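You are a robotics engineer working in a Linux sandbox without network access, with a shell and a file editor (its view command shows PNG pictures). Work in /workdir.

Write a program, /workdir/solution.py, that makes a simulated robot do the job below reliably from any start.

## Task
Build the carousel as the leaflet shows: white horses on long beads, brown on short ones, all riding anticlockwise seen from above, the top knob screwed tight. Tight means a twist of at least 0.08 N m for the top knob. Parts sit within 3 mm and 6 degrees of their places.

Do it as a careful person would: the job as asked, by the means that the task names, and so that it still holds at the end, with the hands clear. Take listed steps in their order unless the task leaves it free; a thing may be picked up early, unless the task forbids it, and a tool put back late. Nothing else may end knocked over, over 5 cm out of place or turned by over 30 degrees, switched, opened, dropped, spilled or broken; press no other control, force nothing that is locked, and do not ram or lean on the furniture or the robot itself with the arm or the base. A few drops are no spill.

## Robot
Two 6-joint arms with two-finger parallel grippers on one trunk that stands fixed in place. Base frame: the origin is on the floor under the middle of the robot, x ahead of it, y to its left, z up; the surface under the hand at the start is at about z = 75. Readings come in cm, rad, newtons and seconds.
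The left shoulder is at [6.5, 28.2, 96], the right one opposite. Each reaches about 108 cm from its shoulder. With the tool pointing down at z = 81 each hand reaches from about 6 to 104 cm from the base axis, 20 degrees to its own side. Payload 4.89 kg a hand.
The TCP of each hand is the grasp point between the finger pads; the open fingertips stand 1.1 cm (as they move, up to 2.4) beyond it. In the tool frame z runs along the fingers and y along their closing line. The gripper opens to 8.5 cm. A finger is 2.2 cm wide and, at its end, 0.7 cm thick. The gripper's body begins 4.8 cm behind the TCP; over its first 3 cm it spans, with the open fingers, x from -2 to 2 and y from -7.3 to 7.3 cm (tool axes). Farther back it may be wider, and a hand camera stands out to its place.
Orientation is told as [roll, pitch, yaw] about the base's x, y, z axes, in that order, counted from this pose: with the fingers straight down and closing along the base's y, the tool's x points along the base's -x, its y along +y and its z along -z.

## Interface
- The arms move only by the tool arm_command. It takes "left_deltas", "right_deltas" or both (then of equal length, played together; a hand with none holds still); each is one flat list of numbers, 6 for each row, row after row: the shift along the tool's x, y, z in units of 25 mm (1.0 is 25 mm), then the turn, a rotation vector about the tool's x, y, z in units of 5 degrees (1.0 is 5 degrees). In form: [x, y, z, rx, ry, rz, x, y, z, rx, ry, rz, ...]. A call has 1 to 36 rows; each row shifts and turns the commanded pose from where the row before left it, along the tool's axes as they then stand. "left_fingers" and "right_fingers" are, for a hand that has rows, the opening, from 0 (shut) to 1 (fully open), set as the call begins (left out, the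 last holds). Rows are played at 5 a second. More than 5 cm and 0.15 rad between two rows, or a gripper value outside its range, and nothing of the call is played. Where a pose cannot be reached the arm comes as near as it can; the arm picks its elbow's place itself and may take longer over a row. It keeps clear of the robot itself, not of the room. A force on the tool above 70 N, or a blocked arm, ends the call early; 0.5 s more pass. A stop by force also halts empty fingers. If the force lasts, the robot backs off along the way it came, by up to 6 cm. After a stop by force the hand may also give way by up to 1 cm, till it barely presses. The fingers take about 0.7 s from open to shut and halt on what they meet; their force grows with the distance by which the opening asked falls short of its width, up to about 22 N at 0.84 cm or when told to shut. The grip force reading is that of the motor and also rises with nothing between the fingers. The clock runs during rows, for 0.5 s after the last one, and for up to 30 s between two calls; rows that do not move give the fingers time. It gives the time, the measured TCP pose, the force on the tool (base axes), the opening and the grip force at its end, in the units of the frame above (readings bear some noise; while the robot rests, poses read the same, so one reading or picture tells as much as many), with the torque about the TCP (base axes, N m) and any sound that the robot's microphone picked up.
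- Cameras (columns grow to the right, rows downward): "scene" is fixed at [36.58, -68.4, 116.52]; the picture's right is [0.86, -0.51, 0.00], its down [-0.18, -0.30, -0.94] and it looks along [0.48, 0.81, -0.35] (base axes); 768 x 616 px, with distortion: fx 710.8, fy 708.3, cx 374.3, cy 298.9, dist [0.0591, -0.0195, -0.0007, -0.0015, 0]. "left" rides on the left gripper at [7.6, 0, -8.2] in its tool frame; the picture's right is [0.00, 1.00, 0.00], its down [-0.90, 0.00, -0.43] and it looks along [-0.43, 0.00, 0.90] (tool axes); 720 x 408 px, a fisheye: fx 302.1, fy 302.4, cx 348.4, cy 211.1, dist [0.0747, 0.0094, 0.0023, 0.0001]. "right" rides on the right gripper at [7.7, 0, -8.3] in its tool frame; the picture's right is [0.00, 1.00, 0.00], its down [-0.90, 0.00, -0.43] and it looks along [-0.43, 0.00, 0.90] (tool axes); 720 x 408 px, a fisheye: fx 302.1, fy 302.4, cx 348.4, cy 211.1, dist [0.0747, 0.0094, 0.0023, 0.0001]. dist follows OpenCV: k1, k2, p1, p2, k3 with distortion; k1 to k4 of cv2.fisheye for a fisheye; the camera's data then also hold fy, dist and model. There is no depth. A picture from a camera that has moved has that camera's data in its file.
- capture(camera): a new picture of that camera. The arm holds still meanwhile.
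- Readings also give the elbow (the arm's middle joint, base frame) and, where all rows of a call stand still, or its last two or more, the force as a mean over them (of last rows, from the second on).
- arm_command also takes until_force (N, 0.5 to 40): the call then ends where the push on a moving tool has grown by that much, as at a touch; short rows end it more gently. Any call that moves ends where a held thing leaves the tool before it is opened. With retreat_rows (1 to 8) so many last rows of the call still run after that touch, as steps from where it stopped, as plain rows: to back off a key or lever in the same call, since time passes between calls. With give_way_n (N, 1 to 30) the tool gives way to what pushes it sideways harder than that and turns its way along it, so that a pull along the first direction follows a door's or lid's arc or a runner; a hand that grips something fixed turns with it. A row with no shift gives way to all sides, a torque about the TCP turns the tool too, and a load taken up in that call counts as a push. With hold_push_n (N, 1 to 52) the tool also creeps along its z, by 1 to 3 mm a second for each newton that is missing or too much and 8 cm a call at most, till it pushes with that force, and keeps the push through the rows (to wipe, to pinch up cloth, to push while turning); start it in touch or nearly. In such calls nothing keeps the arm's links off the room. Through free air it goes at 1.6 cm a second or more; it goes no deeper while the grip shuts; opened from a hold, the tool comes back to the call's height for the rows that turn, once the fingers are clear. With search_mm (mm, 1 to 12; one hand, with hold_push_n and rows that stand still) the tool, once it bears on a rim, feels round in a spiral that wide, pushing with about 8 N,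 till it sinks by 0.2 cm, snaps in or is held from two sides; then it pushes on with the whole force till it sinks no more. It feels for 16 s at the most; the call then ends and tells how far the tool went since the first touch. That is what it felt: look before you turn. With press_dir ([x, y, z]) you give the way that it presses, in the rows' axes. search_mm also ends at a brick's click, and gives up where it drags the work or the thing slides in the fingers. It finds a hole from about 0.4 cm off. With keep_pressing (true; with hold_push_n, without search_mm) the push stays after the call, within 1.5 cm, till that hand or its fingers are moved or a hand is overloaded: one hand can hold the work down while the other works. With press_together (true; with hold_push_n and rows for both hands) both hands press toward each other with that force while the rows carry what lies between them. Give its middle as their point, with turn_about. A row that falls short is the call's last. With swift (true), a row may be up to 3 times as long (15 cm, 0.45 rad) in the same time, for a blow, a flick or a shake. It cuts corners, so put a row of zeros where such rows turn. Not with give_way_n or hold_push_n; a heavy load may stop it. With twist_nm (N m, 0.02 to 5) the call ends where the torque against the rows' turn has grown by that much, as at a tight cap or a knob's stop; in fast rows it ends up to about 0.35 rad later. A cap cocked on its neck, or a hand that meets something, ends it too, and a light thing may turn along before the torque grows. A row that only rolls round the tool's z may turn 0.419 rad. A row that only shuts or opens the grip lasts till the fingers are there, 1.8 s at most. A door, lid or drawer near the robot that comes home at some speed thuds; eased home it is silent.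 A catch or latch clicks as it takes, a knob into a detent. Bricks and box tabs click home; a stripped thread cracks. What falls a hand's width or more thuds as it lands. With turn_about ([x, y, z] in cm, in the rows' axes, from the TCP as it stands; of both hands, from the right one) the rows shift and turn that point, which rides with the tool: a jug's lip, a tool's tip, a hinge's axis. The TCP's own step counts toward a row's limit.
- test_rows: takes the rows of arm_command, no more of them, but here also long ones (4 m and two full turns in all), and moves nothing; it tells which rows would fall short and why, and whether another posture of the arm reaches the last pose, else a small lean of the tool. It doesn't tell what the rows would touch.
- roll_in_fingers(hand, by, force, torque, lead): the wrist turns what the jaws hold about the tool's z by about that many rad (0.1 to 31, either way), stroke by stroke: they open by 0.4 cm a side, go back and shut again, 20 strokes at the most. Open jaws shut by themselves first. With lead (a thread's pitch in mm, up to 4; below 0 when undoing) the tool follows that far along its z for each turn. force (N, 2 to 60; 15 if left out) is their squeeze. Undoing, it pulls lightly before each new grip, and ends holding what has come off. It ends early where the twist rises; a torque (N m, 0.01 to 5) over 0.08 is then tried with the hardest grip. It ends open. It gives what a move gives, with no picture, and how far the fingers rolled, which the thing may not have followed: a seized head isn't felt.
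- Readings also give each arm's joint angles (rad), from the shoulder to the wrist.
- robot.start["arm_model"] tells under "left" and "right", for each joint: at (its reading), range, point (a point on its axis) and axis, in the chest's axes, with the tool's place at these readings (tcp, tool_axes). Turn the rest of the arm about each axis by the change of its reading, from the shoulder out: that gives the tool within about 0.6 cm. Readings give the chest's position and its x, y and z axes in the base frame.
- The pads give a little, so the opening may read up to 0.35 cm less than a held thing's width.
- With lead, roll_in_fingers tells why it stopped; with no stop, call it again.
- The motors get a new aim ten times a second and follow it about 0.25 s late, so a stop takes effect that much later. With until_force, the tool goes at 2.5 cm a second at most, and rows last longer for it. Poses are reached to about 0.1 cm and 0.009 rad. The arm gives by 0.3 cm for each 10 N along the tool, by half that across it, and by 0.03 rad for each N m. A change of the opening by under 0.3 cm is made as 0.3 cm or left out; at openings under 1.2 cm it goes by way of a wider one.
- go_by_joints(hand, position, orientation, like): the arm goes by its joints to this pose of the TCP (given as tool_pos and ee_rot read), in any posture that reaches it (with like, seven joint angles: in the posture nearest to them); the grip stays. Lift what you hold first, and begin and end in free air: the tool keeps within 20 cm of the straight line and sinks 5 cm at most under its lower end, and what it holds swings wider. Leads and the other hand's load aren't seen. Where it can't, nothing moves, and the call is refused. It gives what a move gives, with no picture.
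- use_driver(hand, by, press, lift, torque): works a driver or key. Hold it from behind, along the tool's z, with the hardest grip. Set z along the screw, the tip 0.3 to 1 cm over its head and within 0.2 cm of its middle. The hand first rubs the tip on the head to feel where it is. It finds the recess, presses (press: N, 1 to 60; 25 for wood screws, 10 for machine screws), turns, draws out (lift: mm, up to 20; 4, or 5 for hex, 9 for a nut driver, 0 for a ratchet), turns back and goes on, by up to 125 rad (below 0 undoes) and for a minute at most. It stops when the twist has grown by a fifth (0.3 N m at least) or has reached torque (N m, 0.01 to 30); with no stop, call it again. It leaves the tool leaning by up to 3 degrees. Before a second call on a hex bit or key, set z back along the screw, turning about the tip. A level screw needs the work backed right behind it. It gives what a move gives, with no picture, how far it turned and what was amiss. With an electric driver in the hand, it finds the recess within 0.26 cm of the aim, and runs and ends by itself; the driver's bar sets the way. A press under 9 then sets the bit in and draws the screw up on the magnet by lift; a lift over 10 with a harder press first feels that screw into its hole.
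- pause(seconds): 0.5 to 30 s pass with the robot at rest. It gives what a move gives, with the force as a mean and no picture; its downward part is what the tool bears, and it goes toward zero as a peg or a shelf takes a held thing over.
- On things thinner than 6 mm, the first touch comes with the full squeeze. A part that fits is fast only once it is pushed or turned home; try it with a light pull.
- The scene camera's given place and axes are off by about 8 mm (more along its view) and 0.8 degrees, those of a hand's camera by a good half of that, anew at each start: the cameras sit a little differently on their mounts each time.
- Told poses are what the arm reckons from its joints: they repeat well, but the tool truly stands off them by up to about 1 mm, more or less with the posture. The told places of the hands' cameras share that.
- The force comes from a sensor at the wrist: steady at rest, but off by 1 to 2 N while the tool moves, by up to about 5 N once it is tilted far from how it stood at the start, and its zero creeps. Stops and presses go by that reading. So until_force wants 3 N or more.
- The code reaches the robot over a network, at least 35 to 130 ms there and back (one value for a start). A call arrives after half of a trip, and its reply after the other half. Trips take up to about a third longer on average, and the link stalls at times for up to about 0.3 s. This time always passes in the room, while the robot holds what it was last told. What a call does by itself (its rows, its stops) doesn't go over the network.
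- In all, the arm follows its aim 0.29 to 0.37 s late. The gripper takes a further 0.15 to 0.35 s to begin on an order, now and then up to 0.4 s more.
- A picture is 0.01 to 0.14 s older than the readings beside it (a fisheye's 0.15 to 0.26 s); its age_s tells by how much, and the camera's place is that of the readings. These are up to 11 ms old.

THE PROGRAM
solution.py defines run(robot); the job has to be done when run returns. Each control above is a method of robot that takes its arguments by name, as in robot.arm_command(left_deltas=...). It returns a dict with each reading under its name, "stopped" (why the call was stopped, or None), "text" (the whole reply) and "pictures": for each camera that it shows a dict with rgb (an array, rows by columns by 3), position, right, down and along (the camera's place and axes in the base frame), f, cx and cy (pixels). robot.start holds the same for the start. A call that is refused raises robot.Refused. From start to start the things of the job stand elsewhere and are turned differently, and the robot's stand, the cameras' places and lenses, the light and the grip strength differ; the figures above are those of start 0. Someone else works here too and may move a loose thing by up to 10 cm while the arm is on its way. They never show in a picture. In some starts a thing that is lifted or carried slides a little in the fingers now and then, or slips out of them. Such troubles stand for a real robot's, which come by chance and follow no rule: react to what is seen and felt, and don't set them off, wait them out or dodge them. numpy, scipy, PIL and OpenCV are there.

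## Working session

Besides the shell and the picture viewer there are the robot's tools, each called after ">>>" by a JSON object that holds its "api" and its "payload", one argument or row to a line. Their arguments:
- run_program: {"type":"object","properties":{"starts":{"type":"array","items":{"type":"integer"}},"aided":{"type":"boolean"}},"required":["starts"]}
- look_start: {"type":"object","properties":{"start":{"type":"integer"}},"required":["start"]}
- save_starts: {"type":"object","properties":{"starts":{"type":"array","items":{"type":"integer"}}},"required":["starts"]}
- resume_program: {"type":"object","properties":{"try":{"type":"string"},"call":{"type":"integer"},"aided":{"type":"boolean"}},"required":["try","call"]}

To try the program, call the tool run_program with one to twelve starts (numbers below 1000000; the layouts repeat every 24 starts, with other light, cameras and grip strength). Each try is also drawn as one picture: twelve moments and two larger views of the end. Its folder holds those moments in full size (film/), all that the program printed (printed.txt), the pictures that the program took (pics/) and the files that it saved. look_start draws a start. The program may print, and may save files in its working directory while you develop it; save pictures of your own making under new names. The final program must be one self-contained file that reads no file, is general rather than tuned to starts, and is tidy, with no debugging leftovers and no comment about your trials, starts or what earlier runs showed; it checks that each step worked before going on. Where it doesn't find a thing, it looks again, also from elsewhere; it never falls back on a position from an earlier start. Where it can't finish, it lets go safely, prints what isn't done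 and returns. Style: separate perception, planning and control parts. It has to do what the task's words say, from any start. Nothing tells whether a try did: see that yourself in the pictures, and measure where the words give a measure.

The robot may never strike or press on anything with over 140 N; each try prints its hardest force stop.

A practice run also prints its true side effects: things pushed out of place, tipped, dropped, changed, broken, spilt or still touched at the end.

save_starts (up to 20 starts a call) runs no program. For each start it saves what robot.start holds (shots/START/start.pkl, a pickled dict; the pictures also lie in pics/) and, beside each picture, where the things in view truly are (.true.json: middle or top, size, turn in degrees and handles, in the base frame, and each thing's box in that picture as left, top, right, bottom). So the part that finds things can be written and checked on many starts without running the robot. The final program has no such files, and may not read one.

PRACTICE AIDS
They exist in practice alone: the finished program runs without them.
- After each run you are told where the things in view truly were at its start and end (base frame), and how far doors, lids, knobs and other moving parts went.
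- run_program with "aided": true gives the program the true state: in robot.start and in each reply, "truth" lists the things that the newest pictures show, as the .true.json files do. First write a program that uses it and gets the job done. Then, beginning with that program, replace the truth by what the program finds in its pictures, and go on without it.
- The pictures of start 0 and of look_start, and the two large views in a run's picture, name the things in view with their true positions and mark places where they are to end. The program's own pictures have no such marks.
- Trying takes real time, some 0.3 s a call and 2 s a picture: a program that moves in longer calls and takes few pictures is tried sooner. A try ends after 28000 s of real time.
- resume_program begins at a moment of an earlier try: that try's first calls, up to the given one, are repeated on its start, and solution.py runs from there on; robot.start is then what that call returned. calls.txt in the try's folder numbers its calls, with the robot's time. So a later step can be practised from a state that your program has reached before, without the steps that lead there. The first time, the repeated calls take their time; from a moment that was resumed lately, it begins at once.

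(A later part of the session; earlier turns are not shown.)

```bash
cd /workdir; grep -il "crack" runs/018*/log.txt; grep -v "^      \." runs/018_start71/log.txt | awk '/TROUBLE Trouble the part/{n=NR} {a[NR]=$0} END{for(i=n-22;i<n+42;i++) print substr(a[i],1,210)}'
```

```text
   seated short bead [sup 0.81 n 38] [-0.02  0.04 -0.02] [-0.86 -0.37 -0.  ]
DRAG 0 left (-60, 30) [89.56 89.56] 0.0 cost 0.6
   LOOK 58 call 361 cpu 59 pole [88.7, 3.2, 84.2] y78 t0 z78.9; column [84.9, -0.5, 85.7] y-94 t0 z81.5; pole [81.3, 3.2, 84.2] y-160 t0 z78.9
   deck [sup 0.76 n 112] [84.96 -0.6  78.02] 0.10981775377093647
FETCH long bead [ 64.9  -20.75  77.4 ] right (156, 38) w 1.8 open 3.3 cost 0.6 [ 1.34 -0.6   4.25]
   LOOK 59 call 371 cpu 59 bead [64.9, -20.7, 77.4] y-56 t0 z75.9; horse [67.1, -13.6, 78.7] y-12 t0 z75.9; knob [64.9, -32.2, 77.3] y-78 t90 z75.7
   examine long bead [sup 0.82 n 54] [-0.03  0.03 -0.  ]
   near canopy [sup 0.00 n 0]
LINE UP long bead 0 (-3, 38) cost 1.3 open 3.1 [-1.47  0.09  4.25] 8
   LOOK 60 call 379 cpu 59 bead [76.5, 3.4, 92.0] y150 t0 z90.5; pole [81.3, 3.1, 84.2] y78 t0 z78.9; column [84.9, -0.5, 85.7] y-5 t0 z81.5
   held long bead [sup 0.83 n 68] [ 0.17 -0.01 -0.  ] [ 0.1  -0.23  0.01]
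   deck [sup 0.68 n 168] [84.93 -0.58 78.14] 0.5127032391736694
   pole [sup 0.68 n 12] [81.25  3.05 89.5 ] lean [ 0.   -0.04]
   peck [ 0. -0.  0.] depth 0.67 [-0.02 -0.02 -0.67]
   home [-0.03 -0.05 -0.12]
   LOOK 61 call 390 cpu 60 pole [81.3, 3.1, 84.2] y77 t0 z78.9; bead [81.4, 3.1, 81.8] y153 t0 z80.3; column [85.0, -0.5, 85.7] y-6 t0 z81.5
   deck [sup 0.64 n 156] [84.9  -0.57 78.16] -0.3363366810128277
   seated long bead [sup 0.82 n 34] [ 0.02 -0.02  0.01] [0.71 0.82 0.  ]
WORLD call 390 [84.9  -0.57 75.9 ] canopy [ 86.5 -28.1  78.1]; white horse [ 67.  -13.6  78.7]; white horse [67.3 -6.2 78.7]; brown horse [97.  11.5 77.8]; brown horse [ 90.  -14.2  78.7]; knob [ 64.9 -32.2  77
FETCH brown horse [ 89.98 -14.2   78.7 ] right (0, 38) w 5.1 open 6.6 cost 2.0 [-4.37 -0.01  1.09]
   LOOK 62 call 393 cpu 60 horse [90.0, -14.2, 78.7] y-90 t0 z75.9; bead [88.6, -4.2, 81.8] y-135 t0 z80.3; bead [81.3, -4.2, 81.0] y-12 t0 z80.3
   examine brown horse [sup 0.83 n 291] [-0.02 -0.04  0.04]
TROUBLE Trouble the part can't be set down as it is held
   LOOK 63 call 399 cpu 60 horse [90.0, -14.2, 81.5] y-90 t4 z78.5; bead [88.6, -4.2, 81.8] y-135 t0 z80.3; pole [88.6, -4.2, 84.2] y83 t0 z78.9
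   held brown horse [sup 0.90 n 252] [ 0.16 -0.04  0.26] [-0.43 -3.9  -0.39]
   LOOK 64 call 401 cpu 61 horse [90.0, -14.2, 81.5] y-90 t4 z78.5; bead [88.6, -4.2, 81.8] y-135 t0 z80.3; pole [88.6, -4.2, 84.2] y83 t0 z78.9
   held brown horse [sup 0.91 n 258] [ 0.01 -0.    0.01] [-0.03 -0.1  -0.02]
   LOOK 65 call 409 cpu 61 
   LOOK 66 call 412 cpu 61 
   LOOK 67 call 415 cpu 61 
   LOOK 68 call 418 cpu 61 pole [88.7, 3.1, 84.2] y90 t0 z78.9; pole [81.3, 3.1, 84.2] y77 t0 z78.9; column [85.0, -0.5, 85.7] y-6 t0 z81.5
   LOOK 69 call 421 cpu 61 
   LOOK 70 call 425 cpu 61 
   LOOK 71 call 428 cpu 61 
   LOOK 72 call 431 cpu 61 
   LOOK 73 call 434 cpu 61 
   LOOK 74 call 437 cpu 61 
leaflet [sup 0.95 n 659] [102.18   9.43  75.9 ] 3.6278306183848685
   deck again ['[sup 0.43 n 1238]', '[sup 0.34 n 1241]', '[sup 0.33 n 1248]', '[sup 0.32 n 1242]', '[sup 0.33 n 1243]', '[sup 0.32 n 1231]'] -0.08497364406026423
   cand canopy 0.24 0.8 671.5 [ 86.51 -28.07  78.09] 1.0
   cand white horse 0.57 0.75 437.0 [ 67.11 -13.62  78.71] 1.0
   cand white horse 0.54 0.71 434.5 [67.31 -6.24 78.71] 1.0
   cand brown horse 0.48 0.72 403.5 [97.02 11.43 77.8 ] 1.0
   cand brown horse 0.35 0.77 452.5 [ 92.29 -14.48  77.32] -0.21
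   cand knob 0.49 0.77 233.5 [ 64.92 -32.22  77.31] -0.0
WORLD call 438 [84.96 -0.57 75.9 ] canopy [ 86.5 -28.1  78.1]; white horse [ 67.1 -13.6  78.7]; white horse [67.3 -6.2 78.7]; brown horse [97.  11.4 77.8]; brown horse [ 92.3 -14.5  77.3] lying; knob [ 64.9 -32
FETCH brown horse [97.02 11.43 77.8 ] left (-61, 60) w 1.5 open 3.0 cost 1.1 [-1.11  1.96  3.9 ]
   LOOK 75 call 441 cpu 80 horse [97.0, 11.5, 77.8] y119 t0 z75.0; bead [88.6, 3.2, 81.0] y-161 t0 z80.3; pole [88.7, 3.1, 84.2] y90 t0 z78.9
   examine brown horse [sup 0.86 n 140] [-0.    0.01 -0.01]
   LOOK 76 call 447 cpu 80 horse [97.0, 11.5, 80.4] y119 t0 z77.6; bead [88.6, 3.2, 81.0] y-161 t0 z80.3; pole [88.7, 3.1, 84.2] y90 t0 z78.9
   held brown horse [sup 0.82 n 143] [-0.05  0.01 -0.07] [-0.4   0.45 -0.36]
ASIDE brown horse [66.98  4.47 75.9 ] (-48, 59) cost 1.6
   LOOK 77 call 450 cpu 81 horse [66.9, 4.7, 80.8] y132 t1 z78.0; horse [67.4, -6.3, 78.7] y-165 t0 z75.9; bead [81.4, 3.1, 81.8] y153 t0 z80.3
   held brown horse [sup 0.86 n 151] [-0.01  0.03  0.  ] [-0.08 -0.11  0.13]
FETCH brown horse [66.97  4.58 78.7 ] left (-138, 50) w 5.1 open 6.6 cost 0.9 [2.56 2.31 2.89]
   LOOK 78 call 457 cpu 81 horse [66.9, 4.7, 78.7] y132 t0 z75.9; bead [81.4, 3.1, 81.8] y153 t0 z80.3; pole [81.3, 3.1, 84.2] y77 t0 z78.9
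   examine brown horse [sup 0.84 n 256] [ 0.03  0.04 -0.02]
LINE UP brown horse 1 (51, 50) cost 1.9 open 6.5 [-2.17 -2.69  2.88] 8
   LOOK 79 call 465 cpu 82 horse [78.7, -7.6, 93.4] y-39 t0 z90.5; pole [81.3, -4.2, 84.2] y-72 t0 z78.9; column [85.0, -0.5, 85.7] y-6 t0 z81.5
   held brown horse [sup 0.84 n 266] [ 0.09 -0.02 -0.09] [-0.36  0.13 -0.37]
   deck [sup 0.67 n 100] [84.95 -0.69 78.06] 0.04336244995133734
   pole [sup 0.80 n 44] [81.22 -4.45 89.5 ] lean [-0.05 -0.1 ]
   peck [0. 0. 0.] depth 0.69 [-0.01  0.   -0.69]
   home [ 0.06 -0.04 -0.13]
```

```bash
cd /workdir; grep -A14 "LOOK 62 " runs/018_start71/log.txt | cut -c1-190; grep -A3 "LOOK 64 " runs/018_start71/log.txt | cut -c1-190;  grep -A8 "LOOK 64 " runs/018_start71/log.txt | tail -5| cut -c1-190; grep -v "^      \." runs/018_start71/log.txt | awk '/67.54 -4.91/{n=NR} {a[NR]=$0} END{for(i=n-7;i<n+16;i++) print substr(a[i],1,170)}'
```

```text
   LOOK 62 call 393 cpu 60 horse [90.0, -14.2, 78.7] y-90 t0 z75.9; bead [88.6, -4.2, 81.8] y-135 t0 z80.3; bead [81.3, -4.2, 81.0] y-12 t0 z80.3
   examine brown horse [sup 0.83 n 291] [-0.02 -0.04  0.04]
      .394 r t 790.1 n 1 [ 84.35 -13.74  79.74] e [-0.    0.02  0.01] F [-0.7 -0.6  0.3] 0.07 w 6.59   
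      .395 r t 792.8 n 10 [ 88.75 -13.82  78.67] e [ 0.03 -0.07  0.03] F [-0.2 -0.6 -0.2] 0.05 w 6.59 until_for  
      .396 r t 795.0 n 1 [ 88.74 -13.82  78.68] e [ 0.01 -0.05  0.03] F [-0.3 -0.5  0.1] 0.03 w 5.13 right_fin  
      .397 r t 796.3 n 3 [ 88.73 -13.85  81.29] e [ 0.   -0.07  0.04] F [ 0.  -0.2 -0.5] 0.0 w 5.13   
TROUBLE Trouble the part can't be set down as it is held
   LOOK 63 call 399 cpu 60 horse [90.0, -14.2, 81.5] y-90 t4 z78.5; bead [88.6, -4.2, 81.8] y-135 t0 z80.3; pole [88.6, -4.2, 84.2] y83 t0 z78.9
   held brown horse [sup 0.90 n 252] [ 0.16 -0.04  0.26] [-0.43 -3.9  -0.39]
   LOOK 64 call 401 cpu 61 horse [90.0, -14.2, 81.5] y-90 t4 z78.5; bead [88.6, -4.2, 81.8] y-135 t0 z80.3; pole [88.6, -4.2, 84.2] y83 t0 z78.9
   held brown horse [sup 0.91 n 258] [ 0.01 -0.    0.01] [-0.03 -0.1  -0.02]
      .402 r t 801.4 n 16 [ 88.76 -13.83  79.39] e [ 0.03 -0.03  4.39] F [-0.1 -0.4  0.1] 0.04 w 5.08 until_for stopped in row 7 (right hand): the force on the tool changed by as muc 
      .403 r t 802.8 n 1 [ 88.69 -13.78  79.41] e [-0.07  0.05  0.02] F [-0.3 -0.7 -0.1] 0.05 w 6.48 right_fin  
      .404 r t 804.1 n 3 [ 88.73 -13.79  83.88] e [-0.02  0.03 -0.01] F [ 0.  -0.3 -0.4] 0.02 w 6.48   
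      .406 r t 814.8 n 46 [ 52.93 -38.83 108.1 ] e [-0.07  0.17  0.1 ] F [ 0.5 -0.5 -0.2] 0.04 w 6.48   
   LOOK 64 call 401 cpu 61 horse [90.0, -14.2, 81.5] y-90 t4 z78.5; bead [88.6, -4.2, 81.8] y-135 t0 z80.3; pole [88.6, -4.2, 84.2] y83 t0 z78.9
   held brown horse [sup 0.91 n 258] [ 0.01 -0.    0.01] [-0.03 -0.1  -0.02]
      .402 r t 801.4 n 16 [ 88.76 -13.83  79.39] e [ 0.03 -0.03  4.39] F [-0.1 -0.4  0.1] 0.04 w 5.08 until_for stopped in row 7 (right hand): the force on the tool changed by as muc 
      .403 r t 802.8 n 1 [ 88.69 -13.78  79.41] e [-0.07  0.05  0.02] F [-0.3 -0.7 -0.1] 0.05 w 6.48 right_fin  
      .404 r t 804.1 n 3 [ 88.73 -13.79  83.88] e [-0.02  0.03 -0.01] F [ 0.  -0.3 -0.4] 0.02 w 6.48   
      .406 r t 814.8 n 46 [ 52.93 -38.83 108.1 ] e [-0.07  0.17  0.1 ] F [ 0.5 -0.5 -0.2] 0.04 w 6.48   
      .407 l t 820.1 n 23 [ 63.62  24.58 107.18] e [-0.06 -0.06 -0.04] F [0.7 0.  0.2] 0.03 w 8.53 left_fing  
   LOOK 65 call 409 cpu 61 
      .410 l t 824.5 n 12 [ 75.89  27.39 103.8 ] e [0.03 0.05 0.  ] F [0.8 0.3 0.5] 0.05 w 8.53 left_fing  
   deck [sup 0.70 n 142] [84.94 -0.67 78.03] 0.4317719213322557
   seated white horse [sup 0.84 n 240] [ 0.03  0.01 -0.06] [-0.02  0.02 -0.38]
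FETCH brown horse [ 92.29 -14.48  77.32] right (174, -17) w 5.2 open 6.5 cost 1.3 [-0.67  0.08  4.45]
   LOOK 84 call 500 cpu 92 horse [92.3, -14.5, 77.3] y-91 t103 z75.9; bead [88.6, -4.2, 81.8] y-135 t0 z80.3; pole [88.6, -4.2, 84.2] y81 t0 z78.9
   examine brown horse [sup 0.80 n 234] [ 0.04 -0.02  0.01]
   LOOK 85 call 507 cpu 93 horse [92.4, -14.5, 79.9] y-93 t101 z78.6; bead [88.6, -4.2, 81.8] y-135 t0 z80.3; pole [88.6, -4.2, 84.2] y81 t0 z78.9
   held brown horse [sup 0.79 n 248] [-0.1  -0.06  0.05] [0.95 1.82 0.23]
ASIDE brown horse [67.54 -4.91 76.65] (-150, -28) cost 8.6
   LOOK 86 call 510 cpu 93 horse [70.0, -3.5, 78.7] y-57 t90 z77.9; horse [67.1, -13.6, 78.7] y-12 t0 z75.9; bead [81.3, -4.2, 81.0] y-12 t0 z80.3
   held brown horse [sup 0.83 n 240] [-0.06 -0.01  0.03] [ 0.31 -0.04  0.07]
FETCH brown horse [69.93 -3.57 76.65] left (-152, -1) w 5.2 open 6.5 cost 1.4 [-0.05 -0.    4.5 ]
   LOOK 87 call 518 cpu 103 horse [70.0, -3.6, 76.6] y-57 t90 z75.9; horse [67.1, -13.6, 78.7] y-12 t0 z75.9; bead [81.3, -4.2, 81.0] y-12 t0 z80.3
   examine brown horse [sup 0.85 n 212] [ 0.09 -0.11 -0.01]
   LOOK 88 call 524 cpu 103 horse [70.2, -3.6, 79.3] y-60 t90 z78.5; horse [67.1, -13.6, 78.7] y-12 t0 z75.9; bead [81.3, -4.2, 81.0] y-12 t0 z80.3
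   held brown horse [sup 0.85 n 224] [0.01 0.08 0.19] [-0.1   3.12  0.11]
ASIDE brown horse [67.27 -4.24 76.65] (-164, -1) cost 7.6
   LOOK 89 call 527 cpu 104 horse [69.9, -3.5, 78.8] y-72 t90 z78.0; horse [67.1, -13.6, 78.7] y-12 t0 z75.9; bead [81.3, -4.2, 81.0] y-12 t0 z80.3
   held brown horse [sup 0.87 n 222] [-0.03 -0.03  0.03] [ 0.02  0.07 -0.06]
FETCH brown horse [70.   -3.58 76.65] right (-168, -8) w 5.2 open 6.5 cost 1.3 [-0.32 -0.07  4.49]
   LOOK 90 call 535 cpu 113 horse [69.9, -3.5, 76.6] y-72 t90 z75.9; horse [67.1, -13.6, 78.7] y-12 t0 z75.9; bead [81.3, -4.2, 81.0] y-12 t0 z80.3
   examine brown horse [sup 0.85 n 224] [-0.04  0.1   0.02]
   LOOK 91 call 541 cpu 114 horse [70.1, -3.5, 79.3] y-78 t90 z78.5; horse [67.1, -13.6, 78.7] y-12 t0 z75.9; bead [81.3, -4.2, 81.0] y-12 t0 z80.3
   held brown horse [sup 0.86 n 234] [-0.27 -0.14  0.12] [-0.24  5.72  0.77]
```

```bash
cd /workdir;  grep -v "^      \." runs/018_start61/log.txt | awk '/deck can.t be lined/{n=NR} {a[NR]=$0} END{for(i=n-30;i<n+22;i++) print substr(a[i],1,170)}'
```

```text
   LOOK 14 call 63 cpu 24 bead [101.0, 7.9, 78.3] y-145 t1 z77.5; horse [91.2, -7.6, 78.7] y45 t0 z75.9; pole [79.0, 14.5, 81.2] y-90 t0 z75.9
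   held short bead [sup 0.69 n 78] [ 0.24  0.11 -0.07] [0.56 0.22 0.05]
ASIDE short bead [70.07 22.51 75.9 ] (-171, -30) cost 1.6
   LOOK 15 call 66 cpu 24 bead [69.8, 22.4, 78.7] y-133 t0 z78.0; horse [70.6, 30.6, 78.7] y-172 t0 z75.9; column [74.0, 15.0, 80.1] y49 t0 z75.9
   held short bead [sup 0.75 n 78] [ 0.01  0.02 -0.03] [-0.04 -0.64  0.  ]
FETCH deck [96.84 37.61 77.59] left (-12, 50) w 3.2 open 4.7 cost 0.5 [-1.86  0.4   4.08]
   LOOK 16 call 73 cpu 24 deck [96.8, 37.6, 77.6] y110 t0 z75.9; pole [79.0, 29.5, 81.2] y-90 t0 z75.9; pole [79.0, 24.5, 81.2] y-90 t0 z75.9
   examine deck [sup 0.78 n 272] [-0.04  0.   -0.03]
   near pole [sup 0.00 n 0]
   near pole [sup 0.00 n 0]
LINE UP deck None (1, 50) cost 0.6 open 4.7 [-1.91 -0.02  4.08] 8
   LOOK 17 call 81 cpu 25 deck [78.2, 4.3, 96.9] y114 t0 z95.1; pole [79.0, 14.5, 81.2] y-90 t0 z75.9; horse [71.4, 5.3, 78.7] y132 t0 z75.9
   held deck [sup 0.23 n 318] [ 0.06 -0.25 -0.1 ] [-0.43 -0.18  0.14]
   slid? [sup 0.24 n 320] [ 0.06 -0.26 -0.12] [-0.5  -0.22  0.19]
   spindle [sup 0.45 n 60] [90.09  4.54 94.1 ]
LINE UP deck None (1, 50) cost 0.7 open 4.5 [-1.91 -0.02  4.08] 8
   LOOK 18 call 84 cpu 26 deck [78.2, 4.3, 96.8] y114 t0 z95.1; pole [79.0, 14.5, 81.2] y-90 t0 z75.9; horse [71.4, 5.3, 78.7] y132 t0 z75.9
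   held deck [sup 0.23 n 320] [ 0.07 -0.28 -0.11] [-0.4  -0.21  0.31]
   slid? [sup 0.26 n 299] [ 0.02  0.12 -0.15] [-6.28 -0.92 -1.53]
   spindle [sup 0.52 n 62] [90.09  4.53 94.1 ]
LINE UP deck None (1, 50) cost 0.7 open 4.5 [-1.91 -0.02  4.08] 8
   LOOK 19 call 87 cpu 27 deck [78.1, 4.3, 98.4] y114 t0 z96.6; pole [79.0, 14.5, 81.2] y-90 t0 z75.9; horse [71.4, 5.3, 78.7] y132 t0 z75.9
   held deck [sup 0.24 n 319] [ 0.09 -0.26 -0.08] [-0.34 -0.23  0.16]
   slid? [sup 0.24 n 321] [ 0.09 -0.27 -0.1 ] [-0.37 -0.25  0.28]
   spindle [sup 0.52 n 50] [90.    4.53 94.1 ]
LINE UP deck None (1, 50) cost 0.7 open 4.5 [-1.91 -0.02  4.08] 8
   LOOK 20 call 90 cpu 28 deck [78.1, 4.3, 98.4] y114 t0 z96.6; pole [79.0, 14.5, 81.2] y-90 t0 z75.9; horse [71.4, 5.3, 78.7] y132 t0 z75.9
   held deck [sup 0.23 n 318] [ 0.09 -0.26 -0.09] [-0.3  -0.23  0.2 ]
   slid? [sup 0.23 n 321] [ 0.09 -0.27 -0.11] [-0.37 -0.23  0.26]
   spindle [sup 0.43 n 50] [90.02  4.56 94.1 ]
TROUBLE Mislaid the deck can't be lined up
   LOOK 21 call 92 cpu 30 deck [78.1, 4.3, 98.4] y114 t0 z96.6; pole [79.0, 14.5, 81.2] y-90 t0 z75.9; horse [71.4, 5.3, 78.7] y132 t0 z75.9
   held deck [sup 0.24 n 319] [ 0.09 -0.26 -0.08] [-0.33 -0.24  0.23]
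   slid? [sup 0.24 n 321] [ 0.09 -0.28 -0.1 ] [-0.4  -0.26  0.27]
ASIDE deck [71.07 40.51 75.9 ] (-137, 50) cost 2.6
   LOOK 22 call 96 cpu 31 deck [70.9, 40.3, 79.6] y-24 t0 z77.9; horse [70.6, 30.6, 78.7] y-172 t0 z75.9; pole [79.0, 29.5, 81.2] y-90 t0 z75.9
   held deck [sup 0.24 n 313] [-0.02 -0.18 -0.1 ] [-0.5  -0.22  0.04]
   slid? [sup 0.23 n 313] [ 0.03 -0.23 -0.11] [-0.05  0.52  0.94]
ASIDE deck [71.07 40.51 75.9 ] (-137, 50) cost 1.5
   LOOK 23 call 99 cpu 32 deck [70.9, 40.3, 79.6] y-24 t0 z77.9; horse [70.6, 30.6, 78.7] y-172 t0 z75.9; pole [79.0, 29.5, 81.2] y-90 t0 z75.9
   held deck [sup 0.24 n 312] [-0.02 -0.2  -0.1 ] [-0.52 -0.21 -0.07]
   slid? [sup 0.23 n 313] [ 0.03 -0.25 -0.11] [0.   0.44 0.81]
ASIDE deck [71.07 40.51 75.9 ] (-137, 50) cost 1.5
   LOOK 24 call 102 cpu 34 deck [70.9, 40.3, 79.6] y-24 t0 z77.9; horse [70.6, 30.6, 78.7] y-172 t0 z75.9; pole [79.0, 29.5, 81.2] y-90 t0 z75.9
   held deck [sup 0.24 n 314] [-0.02 -0.2  -0.1 ] [-0.52 -0.25 -0.07]
   slid? [sup 0.24 n 312] [-0.01 -0.21 -0.12] [-0.52 -0.13  0.11]
   LOOK 25 call 110 cpu 35 
   LOOK 26 call 113 cpu 35 
   LOOK 27 call 116 cpu 35 pole [79.0, 24.5, 81.2] y-90 t0 z75.9; pole [79.0, 19.5, 81.2] y-90 t0 z75.9; pole [79.0, 29.5, 81.2] y-90 t0 z75.9
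   LOOK 28 call 119 cpu 35 pole [79.0, 19.5, 81.2] y-90 t0 z75.9; pole [79.0, 24.5, 81.2] y-90 t0 z75.9; pole [79.0, 14.5, 81.2] y-90 t0 z75.9
   LOOK 29 call 122 cpu 35 
   LOOK 30 call 126 cpu 35 
```

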